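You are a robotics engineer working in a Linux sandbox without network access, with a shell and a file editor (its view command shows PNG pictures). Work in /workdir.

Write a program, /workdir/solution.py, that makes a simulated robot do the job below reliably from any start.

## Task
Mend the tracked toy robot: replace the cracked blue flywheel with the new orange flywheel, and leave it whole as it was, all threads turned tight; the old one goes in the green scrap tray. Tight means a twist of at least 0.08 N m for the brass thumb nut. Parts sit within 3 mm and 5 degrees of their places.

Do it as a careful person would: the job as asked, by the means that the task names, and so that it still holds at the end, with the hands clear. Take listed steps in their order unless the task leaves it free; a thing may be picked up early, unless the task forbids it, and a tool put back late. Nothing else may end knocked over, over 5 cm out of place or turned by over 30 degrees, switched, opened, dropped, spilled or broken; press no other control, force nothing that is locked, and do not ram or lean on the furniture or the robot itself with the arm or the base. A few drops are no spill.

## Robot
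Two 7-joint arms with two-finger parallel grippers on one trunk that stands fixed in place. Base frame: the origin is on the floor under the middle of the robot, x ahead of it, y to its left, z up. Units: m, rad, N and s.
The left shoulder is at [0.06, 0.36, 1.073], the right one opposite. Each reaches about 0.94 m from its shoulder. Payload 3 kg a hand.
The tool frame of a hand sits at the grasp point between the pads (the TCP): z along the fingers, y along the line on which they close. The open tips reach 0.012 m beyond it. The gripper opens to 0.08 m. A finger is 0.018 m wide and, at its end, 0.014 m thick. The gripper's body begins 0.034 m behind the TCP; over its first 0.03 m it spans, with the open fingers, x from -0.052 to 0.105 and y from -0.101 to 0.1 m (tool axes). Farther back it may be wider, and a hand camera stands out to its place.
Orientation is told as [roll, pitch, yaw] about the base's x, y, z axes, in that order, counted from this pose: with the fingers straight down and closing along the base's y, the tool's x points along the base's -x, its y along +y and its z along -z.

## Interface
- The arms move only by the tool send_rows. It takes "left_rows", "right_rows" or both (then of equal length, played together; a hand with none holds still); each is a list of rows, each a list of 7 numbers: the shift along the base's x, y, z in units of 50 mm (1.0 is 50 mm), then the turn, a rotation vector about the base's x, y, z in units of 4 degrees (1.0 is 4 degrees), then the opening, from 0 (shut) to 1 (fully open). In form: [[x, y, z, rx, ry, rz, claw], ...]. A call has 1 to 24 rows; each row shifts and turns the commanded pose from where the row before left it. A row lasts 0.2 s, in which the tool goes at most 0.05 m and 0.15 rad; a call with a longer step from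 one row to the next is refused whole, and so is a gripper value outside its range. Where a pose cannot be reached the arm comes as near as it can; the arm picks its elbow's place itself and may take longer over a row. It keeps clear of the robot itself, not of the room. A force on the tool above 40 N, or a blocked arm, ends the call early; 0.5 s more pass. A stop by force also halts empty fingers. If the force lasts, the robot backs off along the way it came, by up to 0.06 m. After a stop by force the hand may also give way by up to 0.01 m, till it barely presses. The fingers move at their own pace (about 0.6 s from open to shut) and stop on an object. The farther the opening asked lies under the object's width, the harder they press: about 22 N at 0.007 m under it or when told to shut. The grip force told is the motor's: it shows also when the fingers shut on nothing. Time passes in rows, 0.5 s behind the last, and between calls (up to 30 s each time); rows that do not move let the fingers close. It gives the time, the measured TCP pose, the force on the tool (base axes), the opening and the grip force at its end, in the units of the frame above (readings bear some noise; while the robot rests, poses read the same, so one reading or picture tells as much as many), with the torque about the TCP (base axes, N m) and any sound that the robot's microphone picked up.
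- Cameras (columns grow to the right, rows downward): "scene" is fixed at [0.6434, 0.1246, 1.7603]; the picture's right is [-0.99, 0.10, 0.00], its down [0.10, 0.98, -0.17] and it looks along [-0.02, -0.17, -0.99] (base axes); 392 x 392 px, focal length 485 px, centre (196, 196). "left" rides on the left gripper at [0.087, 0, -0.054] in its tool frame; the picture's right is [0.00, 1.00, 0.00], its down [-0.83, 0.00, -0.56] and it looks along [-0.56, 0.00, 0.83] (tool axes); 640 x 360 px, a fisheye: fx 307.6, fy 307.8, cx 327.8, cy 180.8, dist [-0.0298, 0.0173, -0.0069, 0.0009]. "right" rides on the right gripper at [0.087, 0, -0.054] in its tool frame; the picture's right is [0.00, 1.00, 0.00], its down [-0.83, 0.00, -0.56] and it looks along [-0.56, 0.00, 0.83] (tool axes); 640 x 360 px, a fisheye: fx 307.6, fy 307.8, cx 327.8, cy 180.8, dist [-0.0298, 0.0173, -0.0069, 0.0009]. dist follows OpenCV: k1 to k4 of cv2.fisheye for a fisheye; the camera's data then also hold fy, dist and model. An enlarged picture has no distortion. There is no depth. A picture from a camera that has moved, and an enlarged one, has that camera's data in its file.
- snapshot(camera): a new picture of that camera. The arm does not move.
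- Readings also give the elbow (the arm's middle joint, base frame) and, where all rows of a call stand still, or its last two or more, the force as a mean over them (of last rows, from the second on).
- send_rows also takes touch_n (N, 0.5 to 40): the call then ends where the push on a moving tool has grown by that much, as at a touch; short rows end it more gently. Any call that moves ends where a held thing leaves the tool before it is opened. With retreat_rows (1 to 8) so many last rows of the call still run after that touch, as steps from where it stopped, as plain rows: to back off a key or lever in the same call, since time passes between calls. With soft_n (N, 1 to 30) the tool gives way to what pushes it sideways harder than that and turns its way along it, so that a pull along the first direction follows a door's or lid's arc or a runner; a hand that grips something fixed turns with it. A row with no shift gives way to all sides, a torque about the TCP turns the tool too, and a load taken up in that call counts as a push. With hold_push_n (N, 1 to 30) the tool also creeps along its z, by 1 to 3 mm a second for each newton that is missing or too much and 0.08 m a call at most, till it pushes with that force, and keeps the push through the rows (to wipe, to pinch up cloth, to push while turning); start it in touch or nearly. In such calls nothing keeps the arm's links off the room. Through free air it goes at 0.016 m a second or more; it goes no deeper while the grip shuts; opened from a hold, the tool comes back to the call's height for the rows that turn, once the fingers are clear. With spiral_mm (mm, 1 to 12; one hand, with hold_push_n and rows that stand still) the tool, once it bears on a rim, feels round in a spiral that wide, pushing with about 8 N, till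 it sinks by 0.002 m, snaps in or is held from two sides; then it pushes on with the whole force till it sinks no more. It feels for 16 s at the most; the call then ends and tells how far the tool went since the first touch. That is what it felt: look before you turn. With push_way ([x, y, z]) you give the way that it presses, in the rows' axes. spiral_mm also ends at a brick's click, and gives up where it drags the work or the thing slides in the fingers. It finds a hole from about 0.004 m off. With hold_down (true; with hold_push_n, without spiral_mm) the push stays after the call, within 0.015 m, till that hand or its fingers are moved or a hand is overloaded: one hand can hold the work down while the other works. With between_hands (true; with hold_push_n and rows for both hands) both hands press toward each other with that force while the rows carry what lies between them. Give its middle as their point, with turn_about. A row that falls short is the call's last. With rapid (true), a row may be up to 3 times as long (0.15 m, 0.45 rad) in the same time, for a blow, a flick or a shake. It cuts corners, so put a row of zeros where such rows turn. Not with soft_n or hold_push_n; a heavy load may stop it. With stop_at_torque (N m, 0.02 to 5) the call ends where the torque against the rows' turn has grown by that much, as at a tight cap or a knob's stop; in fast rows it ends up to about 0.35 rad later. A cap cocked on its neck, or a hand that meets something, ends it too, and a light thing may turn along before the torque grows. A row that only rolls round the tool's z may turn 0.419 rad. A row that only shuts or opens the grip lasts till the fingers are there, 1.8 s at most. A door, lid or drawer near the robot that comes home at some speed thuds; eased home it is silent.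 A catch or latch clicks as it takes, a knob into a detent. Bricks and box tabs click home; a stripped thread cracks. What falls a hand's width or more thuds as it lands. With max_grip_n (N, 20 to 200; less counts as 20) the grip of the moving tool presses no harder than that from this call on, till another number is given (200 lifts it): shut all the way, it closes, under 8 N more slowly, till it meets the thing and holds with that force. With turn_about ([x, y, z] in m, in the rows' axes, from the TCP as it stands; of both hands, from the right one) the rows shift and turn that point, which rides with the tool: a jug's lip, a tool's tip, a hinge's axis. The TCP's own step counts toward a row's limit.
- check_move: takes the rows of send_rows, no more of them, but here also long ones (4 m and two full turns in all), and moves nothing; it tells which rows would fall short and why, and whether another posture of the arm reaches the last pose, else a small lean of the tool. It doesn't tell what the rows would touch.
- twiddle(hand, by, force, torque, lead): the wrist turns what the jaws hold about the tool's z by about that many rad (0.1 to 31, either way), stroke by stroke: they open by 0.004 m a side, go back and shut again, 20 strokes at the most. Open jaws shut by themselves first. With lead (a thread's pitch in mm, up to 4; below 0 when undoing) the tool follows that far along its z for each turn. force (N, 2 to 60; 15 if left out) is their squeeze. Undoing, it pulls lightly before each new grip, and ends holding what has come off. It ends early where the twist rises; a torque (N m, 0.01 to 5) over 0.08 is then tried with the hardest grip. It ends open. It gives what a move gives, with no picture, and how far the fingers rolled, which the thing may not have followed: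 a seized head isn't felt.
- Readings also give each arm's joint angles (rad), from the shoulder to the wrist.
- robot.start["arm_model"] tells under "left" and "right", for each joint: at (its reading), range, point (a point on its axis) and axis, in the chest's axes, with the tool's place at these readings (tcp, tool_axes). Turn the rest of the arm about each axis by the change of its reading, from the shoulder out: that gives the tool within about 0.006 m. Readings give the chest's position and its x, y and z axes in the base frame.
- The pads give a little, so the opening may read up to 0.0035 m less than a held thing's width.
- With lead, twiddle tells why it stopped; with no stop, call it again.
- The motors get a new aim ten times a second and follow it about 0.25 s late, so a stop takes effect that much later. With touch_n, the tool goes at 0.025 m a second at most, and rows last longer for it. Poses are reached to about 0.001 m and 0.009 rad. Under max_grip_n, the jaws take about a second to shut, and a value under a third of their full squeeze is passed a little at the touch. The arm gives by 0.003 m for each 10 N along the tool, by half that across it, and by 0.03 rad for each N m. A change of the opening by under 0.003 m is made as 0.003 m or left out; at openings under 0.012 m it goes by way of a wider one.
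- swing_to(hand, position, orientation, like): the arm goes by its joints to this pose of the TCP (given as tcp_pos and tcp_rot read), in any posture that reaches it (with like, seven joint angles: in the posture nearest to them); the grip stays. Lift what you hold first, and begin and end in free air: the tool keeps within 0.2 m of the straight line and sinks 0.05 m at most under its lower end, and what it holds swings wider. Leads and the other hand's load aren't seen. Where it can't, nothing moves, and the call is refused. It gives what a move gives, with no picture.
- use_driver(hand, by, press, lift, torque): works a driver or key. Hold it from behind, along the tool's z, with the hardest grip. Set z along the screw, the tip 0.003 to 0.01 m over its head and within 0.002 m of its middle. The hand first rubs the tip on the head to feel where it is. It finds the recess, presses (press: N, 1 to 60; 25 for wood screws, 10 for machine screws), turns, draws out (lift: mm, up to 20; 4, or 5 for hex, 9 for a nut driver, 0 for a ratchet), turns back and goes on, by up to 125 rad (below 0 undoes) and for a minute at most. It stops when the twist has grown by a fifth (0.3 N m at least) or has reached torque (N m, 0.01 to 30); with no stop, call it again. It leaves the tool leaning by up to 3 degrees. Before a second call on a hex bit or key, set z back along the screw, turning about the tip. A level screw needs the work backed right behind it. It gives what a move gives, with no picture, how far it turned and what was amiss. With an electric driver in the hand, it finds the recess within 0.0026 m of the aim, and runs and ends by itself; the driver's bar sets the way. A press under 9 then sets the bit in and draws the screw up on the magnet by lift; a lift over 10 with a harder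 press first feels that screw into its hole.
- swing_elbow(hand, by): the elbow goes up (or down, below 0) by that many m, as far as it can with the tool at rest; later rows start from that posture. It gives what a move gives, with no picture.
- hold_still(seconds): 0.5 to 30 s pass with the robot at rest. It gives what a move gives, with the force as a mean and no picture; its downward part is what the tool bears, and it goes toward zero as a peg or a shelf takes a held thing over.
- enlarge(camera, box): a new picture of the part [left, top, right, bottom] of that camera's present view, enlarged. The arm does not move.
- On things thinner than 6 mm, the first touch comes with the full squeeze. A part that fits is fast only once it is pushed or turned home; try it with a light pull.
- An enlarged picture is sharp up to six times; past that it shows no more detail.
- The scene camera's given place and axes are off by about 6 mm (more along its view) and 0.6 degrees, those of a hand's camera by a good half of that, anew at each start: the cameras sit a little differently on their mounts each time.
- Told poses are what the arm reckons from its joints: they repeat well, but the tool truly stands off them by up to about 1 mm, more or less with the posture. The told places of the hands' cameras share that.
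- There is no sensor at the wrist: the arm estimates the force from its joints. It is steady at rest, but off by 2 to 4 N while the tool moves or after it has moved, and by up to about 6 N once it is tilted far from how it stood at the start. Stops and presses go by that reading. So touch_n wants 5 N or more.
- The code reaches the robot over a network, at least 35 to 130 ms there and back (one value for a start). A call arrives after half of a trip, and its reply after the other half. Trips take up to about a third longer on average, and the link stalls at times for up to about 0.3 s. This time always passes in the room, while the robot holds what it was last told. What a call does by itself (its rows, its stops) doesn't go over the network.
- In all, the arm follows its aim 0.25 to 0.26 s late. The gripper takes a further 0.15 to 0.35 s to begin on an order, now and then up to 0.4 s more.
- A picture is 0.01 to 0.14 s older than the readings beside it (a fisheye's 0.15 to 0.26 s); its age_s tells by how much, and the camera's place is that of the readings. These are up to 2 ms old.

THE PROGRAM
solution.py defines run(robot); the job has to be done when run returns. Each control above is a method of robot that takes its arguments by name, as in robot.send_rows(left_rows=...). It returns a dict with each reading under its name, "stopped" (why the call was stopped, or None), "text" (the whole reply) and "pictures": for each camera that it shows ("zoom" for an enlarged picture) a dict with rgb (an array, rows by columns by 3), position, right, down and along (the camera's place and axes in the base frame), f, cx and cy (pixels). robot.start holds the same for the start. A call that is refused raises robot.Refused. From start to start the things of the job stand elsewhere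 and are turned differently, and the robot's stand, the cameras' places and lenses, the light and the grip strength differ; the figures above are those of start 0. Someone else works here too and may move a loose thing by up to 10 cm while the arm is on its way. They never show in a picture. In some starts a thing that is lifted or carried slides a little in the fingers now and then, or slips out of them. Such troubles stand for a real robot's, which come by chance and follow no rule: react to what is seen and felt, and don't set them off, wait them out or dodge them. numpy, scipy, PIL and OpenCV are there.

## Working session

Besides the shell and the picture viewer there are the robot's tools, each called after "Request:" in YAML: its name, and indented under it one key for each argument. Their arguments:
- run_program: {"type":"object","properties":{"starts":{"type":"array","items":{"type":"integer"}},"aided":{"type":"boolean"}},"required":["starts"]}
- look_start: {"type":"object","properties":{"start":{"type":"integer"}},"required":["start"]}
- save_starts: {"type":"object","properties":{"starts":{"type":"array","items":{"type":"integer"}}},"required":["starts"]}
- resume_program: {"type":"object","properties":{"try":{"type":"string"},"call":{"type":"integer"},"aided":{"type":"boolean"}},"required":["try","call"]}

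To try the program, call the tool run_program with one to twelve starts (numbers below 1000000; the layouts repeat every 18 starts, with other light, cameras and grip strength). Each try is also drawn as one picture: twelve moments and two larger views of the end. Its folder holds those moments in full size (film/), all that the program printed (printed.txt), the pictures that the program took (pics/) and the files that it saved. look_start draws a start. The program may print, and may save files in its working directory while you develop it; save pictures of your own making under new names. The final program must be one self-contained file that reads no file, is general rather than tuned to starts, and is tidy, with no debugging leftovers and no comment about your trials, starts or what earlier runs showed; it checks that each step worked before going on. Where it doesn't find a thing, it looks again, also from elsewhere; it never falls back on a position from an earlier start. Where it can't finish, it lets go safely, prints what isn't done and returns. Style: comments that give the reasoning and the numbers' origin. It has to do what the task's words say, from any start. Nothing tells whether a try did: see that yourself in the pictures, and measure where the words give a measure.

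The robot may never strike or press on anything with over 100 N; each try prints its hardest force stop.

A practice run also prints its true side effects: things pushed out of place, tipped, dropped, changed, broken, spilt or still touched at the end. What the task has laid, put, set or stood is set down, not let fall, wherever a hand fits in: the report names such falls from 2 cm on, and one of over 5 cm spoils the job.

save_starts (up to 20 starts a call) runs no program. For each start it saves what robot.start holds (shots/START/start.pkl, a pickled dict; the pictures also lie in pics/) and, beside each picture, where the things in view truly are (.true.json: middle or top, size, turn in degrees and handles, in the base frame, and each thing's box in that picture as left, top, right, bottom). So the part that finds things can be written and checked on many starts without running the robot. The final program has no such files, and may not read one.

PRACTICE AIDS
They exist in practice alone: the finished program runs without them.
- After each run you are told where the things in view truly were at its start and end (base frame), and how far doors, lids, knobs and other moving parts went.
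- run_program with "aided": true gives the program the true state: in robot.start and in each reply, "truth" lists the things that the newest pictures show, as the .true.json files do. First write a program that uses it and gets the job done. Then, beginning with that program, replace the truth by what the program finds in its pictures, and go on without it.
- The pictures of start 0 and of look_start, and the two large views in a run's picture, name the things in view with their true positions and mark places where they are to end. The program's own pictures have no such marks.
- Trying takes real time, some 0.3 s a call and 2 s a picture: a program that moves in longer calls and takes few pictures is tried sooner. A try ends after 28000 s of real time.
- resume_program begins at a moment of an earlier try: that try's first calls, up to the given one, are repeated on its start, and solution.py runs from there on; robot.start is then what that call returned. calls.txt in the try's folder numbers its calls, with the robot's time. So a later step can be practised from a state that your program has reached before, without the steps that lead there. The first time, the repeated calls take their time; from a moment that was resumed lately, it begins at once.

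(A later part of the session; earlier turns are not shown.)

```bash
cd /workdir; cat src/e_job.py; cat dev/tracing.py
```

```text
# ---------------------------------------------------------------------------------------------
# Finding and following the things

WHEELS = ("old", "new")
FOUND = 0.5         # a right fit is borne out along 0.6 or more of its edges, a wrong one along under 0.4
HOVER = 45 * MM     # from this far above its grip the hand's camera has a part in plain view
ON_AXIS = 5 * MM    # only a part with the stud in its bore can rest this near to the stud's axis


def correct_camera(sightings, level):
    """The camera's correction and the part's place that make all sightings of a level part agree,
    and the worst misfit in units of the expected error. `level` is the part's height, if known."""
    def misfits(unknown):
        shift, turn, place = unknown[:3], rotation(unknown[3:6]), unknown[6:]
        rows = []
        for view, pose in sightings:
            told = View(view.picture, np.zeros(6))
            point, axis = view.axes @ (pose.at - view.eye), view.axes @ pose.axes[:, 2]
            far = np.linalg.norm(point)
            rows += [(told.eye + (shift + turn @ point) @ told.axes - place) / (0.005 * far),
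                     (turn @ axis @ told.axes)[:2] / (0.03 * far)]
        # A hand's camera sits about 4 mm and 0.006 rad off its told place.
        rows += [shift / (4 * MM), unknown[3:6] / 0.006, [0 if level is None else (place[2] - level) / (0.2 * MM)]]
        return np.concatenate(rows)

    result = least_squares(misfits, np.r_[np.zeros(6), sightings[-1][1].at], x_scale=MM)
    return result.x[:6], result.x[6:], abs(result.fun[:-7]).max()


class Bench:
    """Knows where the things are, and moves the hands among them."""

    def __init__(self, robot):
        self.robot = robot
        self.scene = Camera(robot, "scene")
        self.hands = [Hand(robot, "left"), Hand(robot, "right")]
        self.table = 0.8        # a table's usual height: only the middle of the first search
        self.where = {}         # the pose of each thing that is not in a hand
        self.fallen = set()     # the parts that may no longer lie level
        self.unsure = False     # whether they have to be looked for again
        self.clutter = None
        self.worker = None      # the hand that reaches the stud best
        self.rounds = 0         # of looking at a part from all sides
        self.area = None        # the corners of the part of the table on which the things stood

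    def seat(self, kind):
        return self.where["toy"].at + (NUT_TOP if kind == "nut" else WHEEL_TOP) * UP

    def on_stud(self, kind):
        """A nut counts as on once the stud is in its bore, whether or not the thread has taken."""
        if kind not in self.where or "toy" not in self.where or self.where[kind].tilt > 0.3:
            return False
        off = self.where[kind].at - self.seat(kind)
        return np.linalg.norm(off[:2]) < ON_AXIS and -5 * MM < off[2] < 2.5 * MM + THREAD * (kind == "nut")

    def stack(self):
        return [kind for kind in RADIUS if self.on_stud(kind)]

    def on_table(self, kind):
        return kind in self.where and self.where[kind].at[2] < self.table + HEIGHT[kind] + 8 * MM \
            and not self.in_tray(kind)

    def over_tray(self, point):
        return abs(self.where["tray"].relative(Pose(point)).at[:2]).max() < 42 * MM

    def in_tray(self, kind):
        return kind in self.where and self.over_tray(self.where[kind].at) \
            and self.where[kind].at[2] < self.table + TRAY_RIM

    def carrier(self):
        return next((hand for hand in self.hands if hand.load), None)

    def terrain(self, *omit):
        things = tuple((kind, pose) for kind, pose in self.where.items() if kind not in omit)
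        return terrain_of(self.clutter, np.count_nonzero(self.clutter.solid), things, self.table)

    def clear_heights(self, hand, aims):
        """For each aim, the lowest height at which the hand and its load pass 16 mm from everything."""
        if self.clutter is None:
            return aims[:, 2]
        outline = hand.outline(aims[-1, 6])
        if hand.load:
            outline = np.vstack([outline, *solids(hand.load, hand.held), hand.held.points(-HEIGHT[hand.load] * UP)])
        return aims[:, 2] + self.terrain().shortfall(outline, aims[:, :3], tool_axes(aims[:, 3:6]), 16 * MM)

    def travel(self, hand, at, angles, gap=None, or_higher=False):
        """Go to a pose in a straight line, rising only as far as the things on the way demand, so
        that a load is never higher than it has to be."""
        for other in self.hands:
            if other is not hand:
                self.park(other)
        goal, step = hand.changed(at, angles, gap), (15 if hand.load else 40) * MM
        legs = int(max(np.linalg.norm(goal[:3] - hand.aim[:3]) / step, abs(goal - hand.aim)[3:6].sum() / 0.135)) + 1
        line = np.linspace(hand.changed(gap=gap), goal, 5 * legs + 1)
        needed = maximum_filter1d(self.clear_heights(hand, line), 11)[::5]
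        path = line[::5]
        path[:, 2] = np.maximum(path[:, 2], needed)
        # No dipping between two high stretches.
        path[:, 2] = np.minimum(np.maximum.accumulate(path[:, 2]), np.maximum.accumulate(path[::-1, 2])[::-1])
        if or_higher:
            goal[2] = max(goal[2], self.clear_heights(hand, goal[None])[0])
        path = np.vstack([path, goal, goal])
        for aim in path:
            aim[:3] = hand.within_reach(aim[:3], aim[3:6])
        if not hand.follow(path, step):
            raise Retry(f"the {hand.name} hand was stopped on its way")
        # After an early stop the robot's aim and the one kept here can differ by a little.
        hand.aim[:3] += 0.4 * (hand.pose.at - hand.aim[:3])

    def park(self, hand):
        if not hand.load and not hand.parked:
            if not hand.follow([hand.changed([*hand.aim[:2], max(hand.aim[2], self.table + 0.2)]),
                                hand.changed(hand.home, [0, 0, 0])]):
                raise Retry(f"the {hand.name} hand was stopped on its way back")
            hand.parked = True

    def model(self, kind):
        """The thing's model, less the edges that are hidden by what sits on the stud."""
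        if kind == "toy":
            return MODEL[kind].covered([(0, 25, -21, -11), (24, 6, -21, -11), (-24, 6, -21, -11), (0, 12.5, -11, 9)])
        if kind in WHEELS and self.on_stud(kind):
            return WHEEL.covered([(0, 7, 0, 6), (0, 12.3, 5, 20)] if self.on_stud("nut") else [(0, 3, 0, 11)])
        return MODEL[kind]

    def measure(self, view, kind, guess, reach, depth, lean=0.05):
        """The thing's pose in this picture, or None if it is not near the guess."""
        if view is None:
            return None
        if kind in RADIUS:
            pose = fit(view, self.model(kind), guess, reach, depth, lean=lean)
            return pose if pose.share > FOUND and colour_fits(view, kind, pose) else None
        pose = fit_flat(view.green() if kind == "tray" else view, self.model(kind), guess, reach, 0.6)
        return pose if pose.share > FOUND else None

    def see(self, camera, kind, guess, reach=12 * MM, depth=12 * MM):
        view = camera.close(guess.at, SPAN[kind] + reach + 4 * MM)
        if view is None:
            return None
        if camera is self.carrier():
            view.block(np.vstack(solids(camera.load, camera.pose.carry(camera.held))))
        pose = self.measure(view, kind, guess, reach, depth)
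        # A part that has fallen may lie any way up, and the nut's outline is much the same upside down.
        if kind in self.fallen and not (pose and pose.share > 0.88):
            other = fit_tumbled(view, kind, (pose or guess).points(-HEIGHT[kind] / 2 * UP), reach, min(depth, 40 * MM))
            if other.share > (pose.share + 0.02 if pose else FOUND + 0.1) and colour_fits(view, kind, other):
                return other
        return pose

    def search(self, camera, wide, kind):
        """Look closely at the likeliest places in a wide picture."""
        if kind in RADIUS:
            # A part may lie on the table or on the toy; at first the table's height is open, too.
            level, lift, depth = 35 * MM, 0, (0.06 if self.clutter else 0.12)
        else:
            level, lift, depth = 27 * MM, (STUD_TIP if kind == "toy" else 0) - 27 * MM, 0
        for guess in candidates(wide, kind, self.table + level, 4):
            pose = self.see(camera, kind, guess.shifted(lift * UP), depth=depth)
            if pose:
                return pose
        return None

    def lookouts(self, kind):
        """Bring the hands' cameras to one view after another: from two sides over the place where
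        the thing was last, then over the table in front of each arm."""
        places = [(hand, np.array([0.62, 0.15 * hand.side, 0])) for hand in self.hands]
        if kind in self.where:
            last = self.where[kind].at
            places.insert(0, (min(self.hands, key=lambda hand: (not hand.calibrated, apart(hand.shoulder, last))), last))
        for hand, place in places:
            for yaw in np.linspace(*hand.yaw_range(place), 7)[1::2]:
                at = np.array([*place[:2], self.table + 0.24]) - 0.05 * heading(yaw)
                self.travel(hand, at, [0, 0, yaw], or_higher=True)
                yield hand

    def looks_for(self, kind, wide):
        """One look after another: where it was, all over the scene picture, on the stud, then with the hands."""
        if kind in self.where:
            yield self.see(self.scene, kind, self.where[kind])
        yield self.search(self.scene, wide, kind)
        if kind in RADIUS and "toy" in self.where:
            yield self.see(self.scene, kind, upright(self.seat(kind)))
        # A loaded hand looks only from where it is. What it does not find, its own arm may well hide.
        for hand in [self.carrier()] if self.carrier() else self.lookouts(kind):
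            yield self.search(hand, hand.wide(), kind)
        if self.carrier():
            yield self.where[kind]

    def find(self, kind, wide):
        pose = next(filter(None, self.looks_for(kind, wide)), None)
        for hand in self.hands:
            self.park(hand)
        if pose is None:
            self.fallen.update({kind} & RADIUS.keys())
            raise Lost(f"the {NAME[kind]} is nowhere to be seen")
        return pose

    def at_rest(self, kind, pose, view):
        """The scene camera tells distances only to 10 mm or so: put a part at the height of what it lies on."""
        height = pose.at[2] - np.vstack(solids(kind, pose))[:, 2].min() if pose.tumbled else HEIGHT[kind]
        at = view.at_height(pose.at, self.seat(kind)[2])
        if pose.tumbled or apart(at, self.where["toy"].at) > ON_AXIS:
            at = view.at_height(pose.at, self.table + height + TRAY_FLOOR * self.over_tray(pose.at))
        return Pose(at, pose.axes) if abs(at[2] - pose.at[2]) < 22 * MM else pose

    def find_all(self):
        for hand in self.hands:
            self.park(hand)
        wide = self.scene.wide()
        for kind in ("toy", "tray", *RADIUS):
            if not any(hand.load == kind for hand in self.hands):
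                pose = self.find(kind, wide)
                self.where[kind] = self.at_rest(kind, pose, wide) if kind in RADIUS else pose
        return wide

    def note(self, kind, pose):
        """Keep a part's new pose. If it is on the stud, the toy and the other parts there have moved with it."""
        if self.on_stud(kind):
            shift = (pose.at - self.where[kind].at) * [1, 1, 0]
            for other in ("toy", *self.stack()):
                self.where[other] = self.where[other].shifted(shift)
        self.where[kind] = pose

    def inspect(self, hand, kind):
        """Measure a thing from where the hand is now."""
        pose = self.see(hand, kind, self.where[kind])
        if pose is None and kind != "toy" and not self.on_stud(kind):
            pose = self.search(hand, hand.wide(), kind)
        if pose is None:
            raise Lost(f"the {NAME[kind]} is not where it was")
        self.note(kind, pose)
        return pose

    def orbit(self, hand, kind, high):
        """Bring the hand's camera to four sides of a part, each round to others than the round before."""
        self.rounds += high
        yaws = np.linspace(*hand.yaw_range(self.where[kind].at) + [0.3, -0.3], 4) + (0, 0, 0.3, -0.3)[self.rounds % 4]
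        for yaw in yaws if high else yaws[::-1]:
            at = self.where[kind].at + (0.22 * UP - 0.08 * heading(yaw) if high else 0.065 * UP)
            self.travel(hand, at, [0, 0, yaw], gap=0.08, or_higher=True)
            yield self.where[kind]

    def circle(self, hand, kind, sightings, high, level):
        """Look at a part from four sides and correct the camera by it. From high up, also return
        wide pictures for the map."""
        pictures = []
        for part in self.orbit(hand, kind, high):
            if high:
                pictures.append(hand.wide())
            doubt = 12 * MM if sightings else 25 * MM
            view = hand.close(part.at, SPAN[kind] + doubt)
            pose = self.measure(view, kind, part, doubt, doubt)
            if pose:
                sightings.append((view, pose))
                fix, place, misfit = correct_camera(sightings, level)
                if misfit > 6:
                    raise Lost(f"the {NAME[kind]} moved while it was being measured")
                hand.fix = fix
                self.note(kind, upright(place, pose.yaw))
        if len(sightings) < (2 if high else 5):
            raise Lost(f"the {NAME[kind]} could not be seen from enough sides")
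        return [View(view.picture, hand.fix, view.blocked) for view in pictures]

    def calibrate(self, hand, kind):
        """Correct a hand's camera on a level part at rest, and fill in the map round that part."""
        if self.where[kind].tumbled:
            kind = min(RADIUS, key=lambda kind: (self.where[kind].tumbled, apart(hand.shoulder, self.where[kind].at)))
        if self.on_stud(kind):
            kind = self.stack()[-1]
        level = self.seat(kind)[2] if self.on_stud(kind) else self.table + HEIGHT[kind] if self.on_table(kind) else None
        sightings = []
        for view in self.circle(hand, kind, sightings, True, level):
            self.clutter.carve(view, self.where, self.table)
        self.circle(hand, kind, sightings, False, level)
        hand.calibrated = True

    def extend_map(self, hand, kind):
        """Where there seems to be no room, more views may show that the map is only too cautious."""
        if not hand.calibrated:
            self.calibrate(hand, kind)
        for _ in self.orbit(hand, kind, True):
            self.clutter.carve(hand.wide(), self.where, self.table)

    def survey(self):
        """Find the things, map the table round the toy, and calibrate the hand that will work on it."""
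        self.clutter, self.where, sightings = None, {}, []
        for hand in self.hands:
            self.park(hand)
        wheel = self.where["old"] = self.find("old", self.scene.wide())
        self.table = wheel.at[2] - WHEEL_TOP - STUD_TIP
        hand = self.worker = max(self.hands, key=lambda hand: hand.spare_reach(wheel.at, FINGERS_DOWN))
        pictures = self.circle(hand, "old", sightings, True, None)
        self.park(hand)
        wheel = self.where["old"]
        self.table = wheel.at[2] - WHEEL_TOP - STUD_TIP
        seen = self.see(self.scene, "old", wheel, 25 * MM, 30 * MM)
        if seen:
            self.scene.shift(wheel.at - seen.at)
        self.where["nut"] = upright(wheel.at + HEIGHT["nut"] * UP)
        pictures.append(self.find_all())
        if self.stack() != ["nut", "old"]:
            raise Lost("the old wheel and the nut are not seen on the toy")
        self.clutter = Clutter(wheel.at)
        for view in pictures:
            self.clutter.carve(view, self.where, self.table)
        places = [self.where[kind].at[:2] for kind in ("toy", "tray", "new")]
        self.area = np.min(places, 0), np.max(places, 0)
        self.circle(hand, "old", sightings, False, None)

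        # Pictures leave the height open by a few mm, so feel for the top of the nut.
        nut, held = self.where["nut"].at * [1, 1, 0] + (self.where["old"].at[2] + HEIGHT["nut"]) * UP, grip_on(0)
        yaw = STEPS[rate(hand, held, nut, STEPS, 12 * MM, self.terrain("toy", *self.stack())).argmax()]
        self.travel(hand, nut + (TIP + 15 * MM) * UP, [0, 0, yaw], gap=12 * MM)
        touched = not hand.rise(-30 * MM, step=1.5 * MM, touch_n=TOUCH)
        level = hand.pose.at[2] - TIP - HEIGHT["nut"]
        hand.rise(HOVER)
        hand.fix, place, misfit = correct_camera(sightings, level)
        if not touched or misfit > 6 or abs(hand.fix[:3]).max() > 15 * MM:
            raise Lost("the nut was not felt where it was seen")
        error = (level - WHEEL_TOP - STUD_TIP - self.table) * UP
        self.table += error[2]
        self.scene.shift(error)
        self.where = {kind: pose.shifted(error) for kind, pose in self.where.items()}
        self.where["toy"] = upright(place - WHEEL_TOP * UP, self.where["toy"].yaw)
        for kind in ("old", "nut"):
            self.where[kind] = upright(self.seat(kind), self.where[kind].yaw)
        hand.calibrated = True


# ======================= development tracing (not part of the final program) =======================
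import json as _json, pickle as _pickle, time as _time, traceback as _tb
_T = {'f': None, 'n': 0, 'job': None, 'depth': 0}
np.set_printoptions(precision=4, suppress=True, linewidth=200)
def _log(*a):
    j = _T['job']; t = max(float(h.reply['time_s']) for h in j.hands) if j else 0
    _T['f'].write(f"{t:6.1f} " + '  ' * _T['depth'] + ' '.join(str(x) for x in a) + '\n'); _T['f'].flush()
def _fmt(x):
    if isinstance(x, Pose): return f"<{np.round(x.at,4).tolist()} yaw {np.degrees(x.yaw):.1f} tilt {np.degrees(x.tilt):.1f} s {x.share:.2f}>"
    if isinstance(x, Camera): return x.name
    if isinstance(x, View): return f"pic{getattr(x,'n','')}"
    if isinstance(x, Grip): return f"Grip({x.hand.name} lean {np.arcsin(x.held.axes[0,2]):.2f} yaw {x.yaw:.2f} w {x.width:.3f})"
    if isinstance(x, Place): return f"Place({np.round(x.top,3).tolist()})"
    if isinstance(x, (list, tuple)): return '[' + ' '.join(_fmt(y) for y in x[:3 if x and not isinstance(x[0], float) else 30]) + ']'
    if isinstance(x, float): return f"{x:.4f}"
    if isinstance(x, np.ndarray): return str(np.round(x, 4).tolist())
    return str(x)[:40]
def _wrap(cls, name, enter=True):
    f = getattr(cls, name)
    def g(self, *a, **k):
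        if enter: _log(name, *map(_fmt, a)); _T['depth'] += 1
        try: r = f(self, *a, **k)
        finally: _T['depth'] -= enter
        if not enter: _log(name, *map(_fmt, a[:2]), '->', _fmt(r))
        elif r is not None: _log('  ->', _fmt(r))
        return r
    setattr(cls, name, g)
for _n in 'survey find_all calibrate take close_on try_lifting_nut lay set_aside mount remove_nut scrap_old tighten align_wheel last_look back_off release find'.split(): _wrap(Job, _n)
for _n in 'choose_grip choose_place over_nut nut_rise lower_onto inspect_stud lug_error'.split(): _wrap(Job, _n, False)
for _n in 'loosen straighten_toy spin turn_over extend_map'.split(): _wrap(Job, _n)
_stroke = Job.stroke
def _s(self, start, turn, press):
    _T.update(stroking=True, st=[]); r = _stroke(self, start, turn, press); _T['stroking'] = False
    if abs(turn) < 0.5 or press < 0: _log(f'stroke {np.degrees(start):.0f} {np.degrees(turn):.0f} press {press*1000:.1f} F {r:.0f}', *_T['st'][:2])
    return r
Job.stroke = _s
_firm = Job.firm_strokes
def _fs(self, arc, way):
    for m, d in _firm(self, arc, way):
        _log(f'FIRM moved {m} dragged {np.degrees(d):.1f}'); yield m, d
Job.firm_strokes = _fs
def _wrapfit(name):
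    f = globals()[name]
    def g(view, model, guess, *a, **k):
        r = f(view, model, guess, *a, **k)
        if k.get('lean') != 0.2: _log(name, _fmt(view), model.edges.__name__[:-6], _fmt(r), 'off', np.round((r.at - guess.at) * 1000, 1).tolist())
        return r
    globals()[name] = g
_wrapfit('fit'); _wrapfit('fit_flat')
_ft = fit_tumbled
def fit_tumbled(view, kind, *a):
    t = _time.time(); _T['depth'] += 3; r = _ft(view, kind, *a); _T['depth'] -= 3; _log('TUMBLED', _fmt(view), kind, _fmt(r), f'{_time.time()-t:.1f}s'); return r
_cc = correct_camera
def correct_camera(s, level):
    r = _cc(s, level); _log('camera', np.round(r[0][:3] * 1000, 1), np.round(np.degrees(r[0][3:]), 2), r[1], f'misfit {r[2]:.1f}', level); return r
def _wrappic(name):
    f = getattr(Camera, name)
    def g(self, *a):
        v = f(self, *a)
        if v is None: _log('not in view'); return v
        _T['n'] += 1; v.n = _T['n']; cv2.imwrite(f'p{v.n:03d}.png', v.rgb[..., ::-1]); j = _T['job']
        e = dict(n=v.n, camera=self.name, how=name, cam={k: x for k, x in v.picture.items() if k != 'rgb'}, fix=v.fix, where={k: (p.at, p.axes) for k, p in j.where.items()}, table=j.table,
                 read={k: x for k, x in getattr(self,'reply',{}).items() if k.startswith(self.name)})
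        with open('pics.pkl', 'ab') as o: _pickle.dump(e, o)
        return v
    setattr(Camera, name, g)
_wrappic('wide'); _wrappic('close')
_follow = Hand.follow
def _f(self, w, *a, **k):
    r = _follow(self, w, *a, **k)
    tr = {t['name']: t for t in self.reply.get('truth', []) if 'centre' in t}
    if tr and _T.get('stroking'):
        n, t = tr.get('brass thumb nut'), tr.get('tracked toy robot')
        if n and t: _T['st'].append(f"[n{wrap(n['yaw']-t['yaw'],360):.0f} t{t['yaw']:.0f} M{self.read('moment')[2]:.2f}]")
    if not r: _log('STOP', self.name, str(self.reply['stopped'])[:75], 'goal', np.array(w)[-1], 'at', self.pose.at, 'F', self.read('force'), 'gap', self.read('finger_gap'))
    return r
Hand.follow = _f
_carve = Clutter.carve
def _c(self, view, where, table):
    _carve(self, view, where, table); t = Terrain(self, where, table).heights
    cv2.imwrite('map.png', cv2.applyColorMap((np.sqrt(t / 0.2) * 255).clip(0, 255).astype(np.uint8), cv2.COLORMAP_TURBO)[::-1])
Clutter.carve = _c
_init = Job.__init__
def _i(self, robot): _init(self, robot); _T['job'] = self
Job.__init__ = _i
_print = print
def print(*a): _log('PRINT', *a); _print(*a)
class _Rb:
    def __init__(s, r): s.r, s.calls = r, 0; s.start, s.Refused = r.start, r.Refused
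    def __getattr__(s, k):
        f = getattr(s.r, k)
        def g(**a): s.calls += 1; s.last = f(**a); return s.last
        return g
def _dump(j):
    d = {k: v for k, v in j.__dict__.items() if k not in ('robot', 'scene', 'hands', 'worker', 'where', 'clutter')}
    def cam(c): return {k: ((v.at, v.axes, 'P') if isinstance(v, Pose) else v) for k, v in c.__dict__.items() if k != 'robot'}
    for c in j.hands: c.reply = {k: v for k, v in c.reply.items() if k != 'pictures'}
    import gzip; _pickle.dump((d, [cam(c) for c in (j.scene, *j.hands)], j.hands.index(j.worker), {k: (p.at, p.axes) for k, p in j.where.items()}, j.clutter.__dict__), gzip.open(f'state{j.robot.calls}.pkl', 'wb', 1)); _log('STATE', j.robot.calls)
def _load(robot, path):
    import gzip; d, cams, w, where, cl = _pickle.load(gzip.open(path)); j = Job.__new__(Job); j.__dict__.update(d); j.robot = robot; objs = []
    for cls, c in zip((Camera, Hand, Hand), cams):
        o = cls.__new__(cls); o.__dict__.update({k: (Pose(*v[:2]) if isinstance(v, tuple) and v[-1] == 'P' else v) for k, v in c.items()}); o.robot = robot; objs.append(o)
    j.scene, j.hands = objs[0], objs[1:]; j.worker = j.hands[w]; j.where = {k: Pose(*v) for k, v in where.items()}; j.clutter = Clutter.__new__(Clutter); j.clutter.__dict__.update(cl); _T['job'] = j; return j
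_ns = Job.next_step
def _n2(self): _dump(self); return _ns(self)
Job.next_step = _n2
_run = run
def run(robot):
    _T.update(f=open('trace.txt', 'w'), n=0, depth=0, job=None); t0 = _time.time()
    try: _run(_Rb(robot))
    except Exception: print(_tb.format_exc()[-900:])
    _log('END pictures', _T['n'], 'real', round(_time.time() - t0))
```

```bash
cd /workdir; sed -n 1,300p src/f_steps.py
```

```text
# ---------------------------------------------------------------------------------------------
# Taking and placing the parts

NUT_GAP = 36 * MM       # the opening at which the hand turns freely round the nut
UPSIDE_DOWN = 2.4       # a tilt beyond which the nut settles on its head

Place = namedtuple("Place", "top cost yaw", defaults=(0, None))     # yaw: of a wheel's lugs, if it matters
Grip = namedtuple("Grip", "hand held yaw width")


class Handler(Bench):
    """Picks parts up, lays them down and puts them on the stud."""

    def __init__(self, robot):
        super().__init__(robot)
        self.refused = []       # places where a part found no footing

    def rating(self, hand, kind, held, top, yaws, gap):
        if apart(top, self.where["toy"].at) > ON_AXIS:
            return rate(hand, held, top, yaws, gap, self.terrain(kind))
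        # Upright fingers are clear of the toy all round the stud, so the hand must not lean there.
        if held.axes[2, 2] > -np.cos(0.15):
            return np.full(len(yaws), -np.inf)
        return rate(hand, held, top, yaws, gap, self.terrain(kind, "toy", *self.stack()))

    def grips(self, kind):
        """Each way to take a part, with a score for each yaw of the hand, counted from the part's."""
        part = self.where[kind]
        yaws = part.yaw + STEPS
        closing = abs(heading(yaws + TURN / 4) @ part.axes)     # the line on which the pads close, in the part's axes
        widths = {2 * RADIUS[kind]: 0}
        if kind in WHEELS:
            # On the rim, a pad is clear of the lugs from 40 degrees off. The lugs' ends will do, too.
            off_lugs = np.degrees(np.arctan2(closing[:, 1], closing[:, 0]))
            widths = {48 * MM: np.interp(off_lugs, [40, 60], [-0.4, 0], left=-np.inf),
                      58 * MM: np.where(off_lugs < (20 if part.tumbled else 2.5), -0.8, -np.inf)}
        # The pads have to meet a tumbled part's rim squarely, and the hand should be able to lean it level.
        axis = part.axes[:, 2] * (-1 if part.tilt > UPSIDE_DOWN else 1)
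        slant = np.arctan2(heading(yaws) @ axis, axis[2]) * part.tumbled
        for hand, pitch, width in product(self.hands, LEANS, widths):
            held = grip_on(HEIGHT[kind] - 2.5 * MM, pitch)
            scores = self.rating(hand, kind, held, grip_point(kind, part), yaws, width + 14 * MM)
            scores += widths[width] - 2 * abs(pitch) - 0.5 * (not hand.calibrated)
            scores -= 4 * abs(pitch - slant - np.clip(pitch - slant, LEANS[0], LEANS[-1]))
            scores -= np.interp(closing[:, 2], [0.05, 0.2], [0, 1], right=np.inf)
            if scores.max() > -np.inf:
                yield Grip(hand, held, part.yaw, width), scores

    def placings(self, kind, grip, part_yaw, place):
        """Scores for going from each yaw of the hand (rows) to each yaw at the place (columns), and those yaws."""
        yaws = grip.yaw + STEPS + (0 if place.yaw is None else wrap(place.yaw - part_yaw, TURN / 2))
        turns = STEPS - STEPS[:, None]
        scores = self.rating(grip.hand, kind, grip.held, place.top, yaws, grip.width + 8 * MM) - 0.05 * abs(turns)
        if place.yaw is not None:
            scores[abs(wrap(turns, TURN / 2)) > 0.01] = -np.inf
        return scores - place.cost, yaws

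    def choose_grip(self, kind, places):
        """The best grip that suits both the part's present place and one of these, or None."""
        best, choice = -np.inf, None
        for grip, taking in self.grips(kind):
            for place in places:
                scores = taking + self.placings(kind, grip, grip.yaw, place)[0].max(1)
                if scores.max() > best:
                    best, choice = scores.max(), grip._replace(yaw=grip.yaw + STEPS[scores.argmax()])
        return choice

    def choose_place(self, hand, places):
        """The best of these places for the part as it is held now, and the hand's yaw there, or None."""
        grip, best, choice = Grip(hand, hand.held, hand.aim[5], hand.width), -np.inf, None
        for place in places:
            scores, yaws = self.placings(hand.load, grip, hand.pose.carry(hand.held).yaw, place)
            scores = scores[len(STEPS) // 2]
            if scores.max() > best:
                best, choice = scores.max(), (place, yaws[scores.argmax()])
        return choice

    def spots(self, kind):
        """Free places on the table from which the hand that works on the stud can take the part again.
        The table's edge is not known, so they keep to where things stood, or a little to the far side."""
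        low, high = self.area
        tops = box(np.arange(low[0] - 0.02, high[0] + 0.06, 0.015), np.arange(low[1] - 0.02, high[1] + 0.1, 0.015),
                   [self.table + HEIGHT[kind]])
        terrain, now = self.terrain(kind), self.where[kind].at if kind in self.where else self.carrier().pose.at
        free = [terrain.top(tops, SPAN[kind] + margin) <= self.table + MM for margin in (20 * MM, 32 * MM, 45 * MM)]
        usable = (free[0] & (apart(tops, self.where["tray"].at) > 0.07)
                  & (self.worker.spare_reach(tops, FINGERS_DOWN) > 10 * MM))
        for place in self.refused:
            usable &= apart(tops, place) > 0.03
        cost = (3 * apart(tops, self.where["toy"].at) + 3 * apart(tops, now) - 0.5 * np.sum(free, 0)
                + 10 * apart(tops, np.clip(tops[:, :2], low, high)))
        order = np.flatnonzero(usable)[cost[usable].argsort()]
        return [Place(tops[i], cost[i]) for i in (*order[:8], *order[8::10][:12])]

    def close_on(self, kind, grip):
        """Come down round a part and shut the fingers on it. It is measured from above and again
        between the fingers, since it may be moved at any time."""
        hand, planned = grip.hand, self.where[kind]
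        at, angles = levelling(grip.held, grip_point(kind, planned), grip.yaw)
        self.travel(hand, at + HOVER * UP, angles, gap=grip.width + 14 * MM)
        seen = self.inspect(hand, kind)
        turned = wrap(seen.yaw - planned.yaw, TURN / 2) if kind in WHEELS else 0
        if apart(seen.at, planned.at) > 5 * MM or abs(seen.at - planned.at)[2] > 3 * MM \
                or max(abs(turned), planned.relative(seen).tilt) > 0.15:
            raise Retry(f"the {NAME[kind]} lies otherwise than was planned for")
        at, angles = levelling(grip.held, grip_point(kind, seen), grip.yaw + turned)
        if hand.move(at + HOVER / 2 * UP, angles, step=10 * MM, touch_n=TOUCH):
            hand.move(at, step=4 * MM, touch_n=TOUCH)
        if hand.pose.at[2] - at[2] > 2 * MM:
            raise Retry(f"the fingers met something on their way down to the {NAME[kind]}")
        if apart(self.inspect(hand, kind).at, seen.at) > 3 * MM:
            raise Retry(f"the {NAME[kind]} was moved")
        hand.move(gap=0)
        if not hand.grips(grip.width):
            hand.move(gap=grip.width + 14 * MM)
            raise Lost(f"the fingers did not shut on the {NAME[kind]}")

    def take(self, kind, places):
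        """The hand that holds the part, in a grip that suits one of the places; None if there is no such grip."""
        if self.carrier():
            return self.carrier()
        grip = self.choose_grip(kind, places)
        while grip and not grip.hand.calibrated:
            self.calibrate(grip.hand, kind)
            grip = self.choose_grip(kind, places)
        if grip is None:
            return None
        self.close_on(kind, grip)
        hand, from_stud = grip.hand, self.on_stud(kind)
        held = hand.pose.relative(self.where[kind])
        if from_stud and kind == "nut":
            self.try_lifting_nut(hand)
        way_up = self.where["toy"].at[2] + HEIGHT[kind] - self.where[kind].at[2] if from_stud else 0
        hand.load, hand.held, hand.width, hand.doubts = kind, held, grip.width, 0
        del self.where[kind]
        if not hand.rise(way_up + 8 * MM, step=4 * MM):
            raise Retry(f"the {NAME[kind]} could not be lifted")
        self.inspect_load(hand)
        return hand

    def try_lifting_nut(self, hand):
        """If the thread still holds, the toy comes up with the nut: lift only 4 mm and look."""
        wheel = self.stack()[-1]
        before = self.where[wheel]
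        hand.rise(4 * MM, step=2 * MM)
        after = self.see(hand, wheel, before, 5 * MM, 6 * MM) if wheel != "nut" else before
        if after is None or after.at[2] - before.at[2] > 2 * MM:
            hand.rise(-4 * MM, step=2 * MM)
            hand.move(gap=NUT_GAP)
            raise Retry("the nut is not free of the thread yet")

    def inspect_load(self, hand):
        """Measure how the part sits in the fingers: it may have slid. Returns its pose in the room."""
        kind, guess = hand.load, hand.pose.carry(hand.held)
        view = hand.close(guess.at, SPAN[kind] + 10 * MM)
        for swing in (0, 0.3, -0.3):    # it can only swing about the line on which the fingers close
            swung = Pose(guess.at, rotation(swing * hand.pose.axes[:, 1]) @ guess.axes)
            pose = self.measure(view, kind, swung, 8 * MM, 8 * MM, lean=0.15)
            if pose and hand.grips(hand.width):
                hand.held = hand.pose.relative(pose)
                return pose
        hand.move()     # for a fresh reading of the opening
        raise Retry(f"the {NAME[kind]} is not seen between the fingers")

    def lower_onto(self, hand, top):
        """Lower the load until it bears on something. True if that is at the height expected."""
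        level = levelling(hand.held, top, hand.aim[5])[0][2]
        if hand.aim[2] < level + 5 * MM or hand.rise(level + 4 * MM - hand.aim[2], step=4 * MM, touch_n=TOUCH):
            hand.rise(level - 8 * MM - hand.aim[2], step=1.5 * MM, touch_n=TOUCH)
        if not hand.grips(hand.width):
            raise Lost(f"the {NAME[hand.load]} slipped out of the fingers")
        return abs(hand.pose.at[2] - level) < 4 * MM

    def release(self, hand):
        self.where[hand.load] = hand.pose.carry(hand.held)
        hand.load = None
        hand.move(gap=hand.width + 8 * MM)
        hand.rise(HOVER, step=12 * MM)

    def lay(self, hand, places, in_tray=False):
        # A part that the hand cannot bring level touches down early, with its edge or a fingertip.
        kind, (at, angles) = hand.load, levelling(hand.held, np.zeros(3), 0)
        lowest = Pose(at, tool_axes(angles)).points(np.vstack([*solids(kind, hand.held), hand.outline(hand.width)]))[:, 2].min()
        early = (0.5 * MM - lowest - HEIGHT[kind]) * UP
        choice = self.choose_place(hand, [place._replace(top=place.top + early) for place in places])
        if choice is None:
            raise Retry(f"there is no room to lay the {NAME[kind]} down")
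        top, yaw = choice[0].top, choice[1]
        self.travel(hand, *levelling(hand.held, top + (TRAY_RIM + 8 * MM if in_tray else 12 * MM) * UP, yaw))
        if in_tray:
            tray = self.inspect(hand, "tray")
            if apart(tray.at, top) > 4 * MM:
                raise Retry("the tray stands otherwise than was planned for")
        now = self.inspect_load(hand)
        hand.move(*levelling(hand.held, np.array([*top[:2], now.at[2]]), yaw))
        if not self.lower_onto(hand, top):
            self.refused.append(top)
            hand.rise(20 * MM)
            raise Lost(f"the {NAME[kind]} found no footing where it was to be laid")
        self.release(hand)
        self.inspect(hand, kind)

    def turn_over(self, giver):
        """Pass an upside-down nut to the other hand, which then holds it the right way up. The two face
        each other with their fingers crosswise, high enough for their bodies to clear what is on the table."""
        taker = next(hand for hand in self.hands if hand is not giver)
        middle = np.array([min(np.mean(self.area, 0)[0], 0.65), 0, self.table + 0.24])
        giving, taking = ([-hand.side * TURN / 4, hand.side * TURN / 8, 0] for hand in (giver, taker))
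        x, _, z = giver.held.axes[:, 2]
        giving = tool_axes(giving) @ rotation([0, -np.arctan2(x, z), 0])    # less the lean that it took the nut with
        self.travel(giver, middle + [0, 0.04 * giver.side, 0], [0, 0, 0])
        arrived = giver.move(middle, Rotation.from_matrix(giving @ FINGERS_DOWN).as_euler("xyz"), step=15 * MM)
        grip, along = grip_on(HEIGHT["nut"] - 4 * MM), tool_axes(taking)[:, 2]
        if arrived and taker.move(middle - 0.1 * along, taking, gap=NUT_GAP + 6 * MM):
            with suppress(Retry):
                nut = self.inspect_load(giver)
                at = nut.at - tool_axes(taking) @ grip.at
                if taker.move(at - 25 * MM * along) and taker.move(at, step=5 * MM):
                    taker.move(gap=0)
        if taker.grips(giver.width):
            taker.load, taker.held, taker.width = "nut", taker.pose.relative(nut), giver.width
            giver.load, giver, taker = None, taker, giver
        # From here on the giver is the hand that has the nut.
        taker.move(gap=NUT_GAP + 6 * MM)
        taker.move(taker.aim[:3] - 0.08 * taker.pose.axes[:, 2], step=15 * MM)
        self.park(taker)
        giver.move(angles=[0, 0, 0])
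        seen = None if giver.calibrated else self.see(giver, "nut", giver.pose.carry(giver.held), 10 * MM, 10 * MM)
        if seen:
            giver.shift(giver.pose.carry(giver.held).at - seen.at)

    def set_aside(self, kind):
        """Lay a part level on a free place on the table."""
        spots = self.spots(kind)
        hand = self.take(kind, spots)
        if hand is None:
            self.extend_map(min(self.hands, key=lambda hand: apart(hand.shoulder, self.where[kind].at)), kind)
            raise Retry(f"there is no way to take the {NAME[kind]}")
        if kind == "nut" and hand.pose.carry(hand.held).tilt > UPSIDE_DOWN:
            self.turn_over(hand)
        self.lay(self.carrier(), spots)

    def inspect_stud(self, hand):
        """Measure the stud's tip, past the load. A wheel on the stud gives its distance more exactly."""
        toy, stack = self.where["toy"], self.stack()
        view = hand.close(toy.at - 12 * MM * UP, 32 * MM)
        if view:
            view.block(np.vstack(solids(hand.load, hand.pose.carry(hand.held))))
            wheel = stack and self.measure(view, stack[0], self.where[stack[0]], 10 * MM, 6 * MM)
            if wheel:
                self.note(stack[0], wheel)
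                tip = refine(view, STUD.covered([(0, 24, -21, -11)]), upright(wheel.at - WHEEL_TOP * UP),
                             [1 * MM, 1 * MM, 0.05 * MM, 0.002, 0.002, 0.001], (1, 0.6, 0.3, 0.2))
            else:
                tip = fit(view, STUD, upright(toy.at), 10 * MM, 4 * MM, lean=0.01)
            if tip.share > FOUND and abs(tip.at[2] - toy.at[2]) < 4 * MM:
                self.where["toy"] = upright([*tip.at[:2], toy.at[2]], toy.yaw)
                return tip.at
        raise Lost("the stud is not where it was")

    def inspect_heading(self, hand):
        toy = self.where["toy"]
        seen = self.measure(hand.wide(), "toy", toy, 3 * MM, 0)
        if seen:
            self.where["toy"] = upright(toy.at, seen.yaw)
        return seen is not None

    def mount(self, kind, lugs=None):
        """Put a part on the stud; `lugs` is a wheel's yaw on the toy. If no grip suits both ends of
        the way, the part is first laid where a better one can be had."""
        def seat():
            return [Place(self.seat(kind), 0, None if lugs is None else self.where["toy"].yaw + lugs)]

        hand = self.take(kind, seat())
        # The bore forgives about 1 mm. After a miss, measure anew and try a little to each side.
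        for aside in 0.8 * MM * np.array([[0, 0, 0], [0, 0, 0], [1, 0, 0], [-1, 0, 0], [0, 1, 0], [0, -1, 0]]):
            choice = hand and self.choose_place(hand, seat())
            if not choice:
                return self.set_aside(kind)
            # From this high the camera sees the stud past the part.
            view_point = self.where["toy"].at + (36 * MM if kind == "nut" else 55 * MM) * UP
            self.travel(hand, *levelling(hand.held, view_point, choice[1]))
            tip = self.inspect_stud(hand)
            part, yaw = self.inspect_load(hand), hand.aim[5]
            if lugs is not None:
                self.inspect_heading(hand)
                yaw += np.clip(wrap(seat()[0].yaw - part.yaw, TURN / 2), -0.2, 0.2)
            hand.settle(*levelling(hand.held, tip + aside + (HEIGHT[kind] + 3 * MM) * UP, yaw))
            hand.rise(-7.5 * MM, step=2 * MM)
            if self.inspect_load(hand).at[2] < tip[2] + HEIGHT[kind] - 2.5 * MM:
                self.lower_onto(hand, self.seat(kind) + THREAD * (kind == "nut") * UP)
                self.release(hand)
                self.inspect(hand, kind)
                return None
            hand.rise(12 * MM, step=4 * MM)
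        self.set_aside(kind)
        raise Retry(f"the {NAME[kind]} would not go on the stud")
```

```bash
cd /workdir; sed -n 300,600p src/f_steps.py
```

```text
# ---------------------------------------------------------------------------------------------
# The job

TOOTH = TURN / 24       # of the nut's knurl
FIRM_PUSH = 15          # N; under it the toy stands a twist of over 0.15 N m before it slides round


class Job(Handler):
    def __init__(self, robot):
        super().__init__(robot)
        # How the toy was found: its yaw, the wheel's yaw on it, and the nut's height over the wheel.
        self.toy_yaw = self.lugs = self.tight_height = None
        self.press = 8 * MM     # how much lower the hand has to aim for the firm push
        self.scrapped = self.tight = self.checked = False

    def over_nut(self):
        """Bring the hand over the nut. Returns the range of yaws in which it is free to turn there."""
        hand, top = self.worker, self.seat("nut")
        low, high = hand.yaw_range(top)
        yaws = np.arange(low + 0.2, high - 0.2, 0.05)
        at, angles = levelling(grip_on(HEIGHT["nut"]), top, yaws)
        room = self.terrain("toy", *self.stack()).room(hand.outline(NUT_GAP), at, tool_axes(angles))
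        room *= hand.spare_reach(at, tool_axes(angles)) > 2 * MM
        for least, width in ((3, 1.2), (2, 1), (1, 3 * TOOTH)):
            runs, count = label(room >= least)
            arc = max((yaws[runs == k + 1] for k in range(count)), key=len, default=yaws[:1])
            if arc[-1] - arc[0] >= width:
                self.travel(hand, self.where["nut"].at + HOVER * UP, [0, 0, arc.mean()], gap=NUT_GAP)
                return arc[0], arc[-1]
        self.extend_map(hand, "nut")
        raise Retry("the hand has no room to turn the nut")

    def nut_rise(self):
        """How far the nut stands above its tight place, to about 0.15 mm, from one picture of it and the wheel."""
        view = self.worker.close(self.where["nut"].at - 8 * MM * UP, 40 * MM)
        stack = self.stack()
        nut = self.measure(view, "nut", self.where["nut"], 12 * MM, 8 * MM)
        if nut:
            self.note("nut", nut)
        wheel = nut and self.measure(view, stack[-1], self.where[stack[-1]], 5 * MM, 5 * MM)
        if not wheel or stack != self.stack():
            raise Lost("the nut is not on the wheel as it was")
        self.where[stack[-1]] = wheel
        if self.tight_height is None:
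            self.tight_height = nut.at[2] - wheel.at[2]
        return nut.at[2] - wheel.at[2] - self.tight_height

    def inspect_toy(self):
        """Measure the nut, the wheel and the toy's heading. Returns the nut's rise."""
        rise = self.nut_rise()
        if not self.inspect_heading(self.worker):
            self.worker.rise(HOVER, step=15 * MM)
            if not self.inspect_heading(self.worker):
                raise Lost("the toy's heading cannot be made out")
        return rise

    def stroke(self, start, turn, press):
        """Grip the nut with the hand at the yaw `start` and turn it (above 0 undoes it). The toy stands
        loose, so the hand also pushes it on the table, by aiming `press` lower. Returns that push."""
        hand, nut = self.worker, self.where["nut"]
        at = nut.at + (TIP - HEIGHT["nut"] + 3.5 * MM) * UP     # the fingertips stay 3.5 mm over the wheel
        back = hand.changed(at, [0, 0, start])
        if not hand.follow([hand.changed(at), back, [*back[:6], 0]], 8 * MM) or not hand.grips(2 * RADIUS["nut"]):
            hand.move(gap=NUT_GAP)
            raise Lost("the fingers did not shut on the nut")
        pressed = at - press * UP
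        turned = hand.follow([hand.changed(pressed), hand.changed(pressed, [0, 0, start + turn])])
        push = hand.read("force")[2]
        # Ease off before opening, or the fingertips would spring onto the wheel.
        eased = [*hand.aim[:2], hand.pose.at[2]]
        hand.follow([hand.changed(eased), hand.changed(eased, gap=NUT_GAP)])
        if not turned:
            raise Lost("the hand was stopped while it turned the nut")
        seat = self.seat("nut")[2]
        self.where["nut"] = upright([*nut.at[:2], np.clip(nut.at[2] + LEAD * turn / TURN, seat, seat + THREAD)], nut.yaw)
        return push

    def spin(self, arc, turns):
        """Run the loose nut along its thread, in strokes as long as there is room for."""
        count = int(np.ceil(abs(turns) * TURN / (arc[1] - arc[0])))
        turn = turns * TURN / count
        for _ in range(count):
            self.stroke(np.mean(arc) - turn / 2, turn, self.press / 2)

    def firm_strokes(self, arc, way):
        """Work the nut at the stiff end of its thread (`way` 1 undoes it), in strokes so short that the toy
        cannot swing far. The arm's torque reading is too rough for a twist of 0.08 N m, so the camera judges:
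        a nut that follows a stroke of 1.5 teeth ends half a tooth off. Yields, for each stroke,
        whether the nut moved on the stud, and how far it dragged the toy along."""
        for count in range(26):
            toy, nut = self.where["toy"].yaw, self.where["nut"].yaw
            # Each grip begins two whole teeth back from where the last one ended, so it sits square at once.
            push = self.stroke(np.mean(arc) - way * (count % 4) * TOOTH / 2, way * 1.5 * TOOTH, self.press)
            # The arm is twice as soft when stretched out as it is near the trunk.
            self.press = np.clip(self.press * np.clip(FIRM_PUSH / max(push, 1), 0.85, 1.15), 6 * MM, 13 * MM)
            self.inspect_toy()
            dragged = wrap(self.where["toy"].yaw - toy)
            yield abs(wrap(self.where["nut"].yaw - nut - dragged, TOOTH)) > TOOTH / 5, way * dragged

    def loosen(self, arc):
        """The thread is stiff over its last 35 degrees: three strokes in a row get the nut past that."""
        free = swing = 0
        for moved, dragged in self.firm_strokes(arc, 1):
            free, swing = (free + 1 if moved and dragged < 0.05 else 0), swing + dragged
            if free == 3:
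                return
            if swing > 1:
                break
        raise Retry("the nut does not come loose")

    def remove_nut(self):
        arc = self.over_nut()
        rise = self.inspect_toy()
        if self.lugs is None:
            self.toy_yaw = self.where["toy"].yaw
            self.lugs = self.where["old"].yaw - self.toy_yaw
        if rise < 0.5 * MM:
            self.loosen(arc)
        while rise < THREAD - 2 * LEAD:
            before = rise
            self.spin(arc, 2.25)
            rise = self.nut_rise()
            if rise - before < LEAD:
                raise Retry("the nut does not come up")
        # Half a turn more than the rest of the thread allows for the error of the measured rise.
        self.spin(arc, max(THREAD - rise, 0) / LEAD + 0.5)
        self.worker.rise(HOVER, step=15 * MM)
        self.set_aside("nut")

    def scrap_old(self):
        place = [Place(self.where["tray"].at + (TRAY_FLOOR + HEIGHT["old"]) * UP)]
        hand = self.take("old", place)
        if hand and self.choose_place(hand, place):
            self.lay(hand, place, in_tray=True)
        elif not self.in_tray("old"):
            self.set_aside("old")
        self.scrapped = self.in_tray("old")

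    def tighten(self):
        """Spin the nut down until it is nearly home, since the toy would swing round with a long
        stroke that went too far. Then go on firmly until the nut turns no more: until it drags the
        toy along, or slips in the pads at their full squeeze. Either takes over 0.12 N m."""
        arc = self.over_nut()
        rise = self.nut_rise()
        while rise > 0.7 * MM:
            before, turns = rise, min(2.25, (rise - 0.45 * MM) / LEAD)
            self.spin(arc, -turns)
            rise = self.nut_rise()
            if turns > 1 and before - rise < turns * LEAD / 3:
                self.worker.rise(HOVER, step=15 * MM)
                self.set_aside("nut")
                raise Retry("the thread did not take")
        self.inspect_toy()
        strokes = []
        for stroke in self.firm_strokes(arc, -1):
            strokes.append(stroke)
            moved, dragged = np.sum(strokes[-3:], axis=0)
            if len(strokes) >= 2 and dragged > 0.12 or len(strokes) >= 3 and not moved:
                self.check_tight()
                return
        raise Retry("the nut does not get tight")

    def check_tight(self):
        self.worker.move(self.where["nut"].at + HOVER * UP, step=15 * MM)
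        self.tight = self.inspect_toy() < 0.5 * MM

    def toy_error(self):
        return wrap(self.toy_yaw - self.where["toy"].yaw)

    def straighten_toy(self):
        """Turn the toy back by its tight nut. With no push on it, it slides at a fifth of the nut's twist."""
        arc = self.over_nut()
        self.inspect_toy()
        longest = arc[1] - arc[0] - TOOTH
        turn = np.clip(self.toy_error(), -longest, longest)
        start = np.mean(arc) - turn / 2
        self.stroke(start + wrap(self.where["nut"].yaw - start, TOOTH), turn, -1 * MM)
        self.check_tight()

    def lug_error(self):
        return wrap(self.where["toy"].yaw + self.lugs - self.where["new"].yaw, TURN / 2)

    def align_wheel(self):
        """The wheel spins freely on its hub: rest the fingertips on it, with about 5 N, and turn its
        lugs to where the old wheel's stood."""
        hand, arc = self.worker, self.over_nut()
        self.inspect_toy()
        turn = np.clip(self.lug_error(), arc[0] - arc[1], arc[1] - arc[0])
        touching, start = self.where["new"].at + TIP * UP, np.mean(arc) - turn / 2
        hand.move(touching + 20 * MM * UP, [0, 0, start])
        if hand.move(touching - 3 * MM * UP, step=4 * MM):
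            hand.move(angles=[0, 0, start + turn])
        self.check_tight()

    def last_look(self):
        """With the hands clear, see that everything is still where it belongs."""
        wheel, toy = self.where["new"], self.where["toy"]
        self.find_all()
        if self.on_stud("new"):
            # The close look has told the lugs' angle more exactly.
            self.where["new"] = upright(self.where["new"].at, wheel.yaw - toy.yaw + self.where["toy"].yaw)
        self.checked = self.stack() == ["nut", "new"] and self.in_tray("old")

    def next_step(self):
        """What has to be done next, as (its name, the step), judged by where the things are now."""
        for kind in ("nut", "new"):
            if kind in self.where and self.where[kind].tumbled:
                return f"lay the {NAME[kind]} level again", partial(self.set_aside, kind)
        if not self.on_stud("new"):
            if self.on_stud("nut"):
                return "take off the nut", self.remove_nut
            if not self.on_table("nut"):
                return "lay the nut aside", partial(self.set_aside, "nut")
        if not (self.scrapped and self.in_tray("old")):
            return "lay the old wheel in the tray", self.scrap_old
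        if not self.on_stud("new"):
            return "put on the new wheel", partial(self.mount, "new", self.lugs)
        if not self.on_stud("nut"):
            self.tight = False
            return "put the nut back on", partial(self.mount, "nut")
        if not self.tight:
            return "tighten the nut", self.tighten
        # Half of what the task allows: 30 degrees for a thing, 5 for a part.
        if abs(self.toy_error()) > np.radians(15):
            return "turn the toy back", self.straighten_toy
        if abs(self.lug_error()) > np.radians(2.5):
            return "set the wheel's lugs straight", self.align_wheel
        return (None, None) if self.checked else ("check the finished toy", self.last_look)

    def back_off(self):
        """After a step has failed: open fingers that have lost their load, and lift empty ones clear."""
        for hand in self.hands:
            if hand.load and not hand.grips(hand.width):
                self.fallen.add(hand.load)
                self.release(hand)
                self.robot.hold_still(seconds=1)    # let the part come to rest
                self.unsure = True
            elif not hand.load and hand.aim[2] < self.table + 0.11:
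                hand.rise(HOVER, step=12 * MM)

    def look_again(self):
        """A loaded hand is in the way of a full search, so at the second doubt it lays its load down."""
        hand = self.carrier()
        if hand:
            hand.doubts += 1
            if hand.doubts == 2:
                self.set_aside(hand.load)
        self.find_all()

    def mend(self):
        """Returns what is left undone, or None."""
        tries = Counter()
        while True:
            name, step = (("find the things", self.survey) if not (self.worker and self.worker.calibrated)
                          else ("find the things again", self.look_again) if self.unsure else self.next_step())
            if step is None:
                return None
            tries[name] += 1
            if tries[name] > 8:
                return name
            try:
                self.unsure = False
                step()
            except (Retry, self.robot.Refused) as reason:
                print(f"Trying to {name}: {reason}.")
                self.unsure = isinstance(reason, Lost)
                self.back_off()

    def let_go(self):
        """Set down whatever is still held, at worst right where it is, and take the hands away."""
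        hand = self.carrier()
        if hand:
            with suppress(Retry):
                self.set_aside(hand.load)
            if hand.load:
                hand.move([*hand.aim[:2], self.table + TIP], step=3 * MM, touch_n=TOUCH)
                self.release(hand)
        for hand in self.hands:
            with suppress(Retry):
                self.park(hand)


def run(robot):
    job = Job(robot)
    undone = job.mend()
    job.let_go()
    print(f"Not done: could not {undone}, nor do what comes after it." if undone else "The toy robot is mended.")
```

```bash
cd /workdir; ls runs/025_start1 | grep -v '^p[0-9]'; grep -n "STATE\|PRINT" runs/025_start1/trace.txt; cat runs/025_start1/printed.txt | head -30; tail -3 runs/025_start1/calls.txt; cat dev/off.py; nproc
```

```text
calls.txt
film
film.png
map.png
pics
pics.pkl
printed.txt
solution.py
state107.pkl
state130.pkl
state152.pkl
state175.pkl
state36.pkl
trace.txt
41:  56.3 STATE 36
99: 178.5 STATE 107
130: 198.5 STATE 130
159: 225.5 STATE 152
190: 250.0 STATE 175
DROP nut 0.045 None truth ([0.653, 0.149, 0.807], 0) seen [0.654 0.149 0.808] 2
righted True ([0.653, 0.149, 0.807], 0)
DROP nut 0.03 0.5 truth ([0.657, 0.159, 0.807], 0) seen [0.658 0.158 0.808] 2
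righted True ([0.657, 0.159, 0.807], 0)
DROP nut 0.06 None truth ([0.637, 0.164, 0.807], 0) seen [0.639 0.164 0.808] 1
righted True ([0.637, 0.164, 0.807], 0)
173 253.1 s enlarge
174 253.3 s snapshot
175 253.3 s snapshot
import sys,pickle,glob,time
exec(''.join(open(f).read() for f in sorted(glob.glob('/workdir/src/[a-z]_*.py'))))
np.set_printoptions(precision=3,suppress=True,linewidth=200)
def pics(run):
    run=glob.glob(f'/workdir/runs/{run}')[0]; f=open(run+'/pics.pkl','rb'); out=[]
    while True:
        try: e=pickle.load(f)
        except EOFError: return out
        e['run']=run; e['where']={k:Pose(*v) for k,v in e['where'].items()}; out.append(e)
def view(e,fix=None):
    v=View({**e['cam'],'rgb':cv2.imread(f"{e['run']}/p{e['n']:03d}.png")[...,::-1].copy()},e['fix'] if fix is None else fix)
    if e['camera']!='scene':
        c=e['camera']; p=Pose(e['read'][c+'_tcp_pos'],tool_axes(e['read'][c+'_tcp_rot']))
        for s in(1,-1): v.block(p.points(finger(s,e['read'][c+'_finger_gap'])))
    return v
def mapimg(t): return cv2.applyColorMap((np.sqrt(t/0.2)*255).clip(0,255).astype(np.uint8),cv2.COLORMAP_TURBO)[::-1]
2
```

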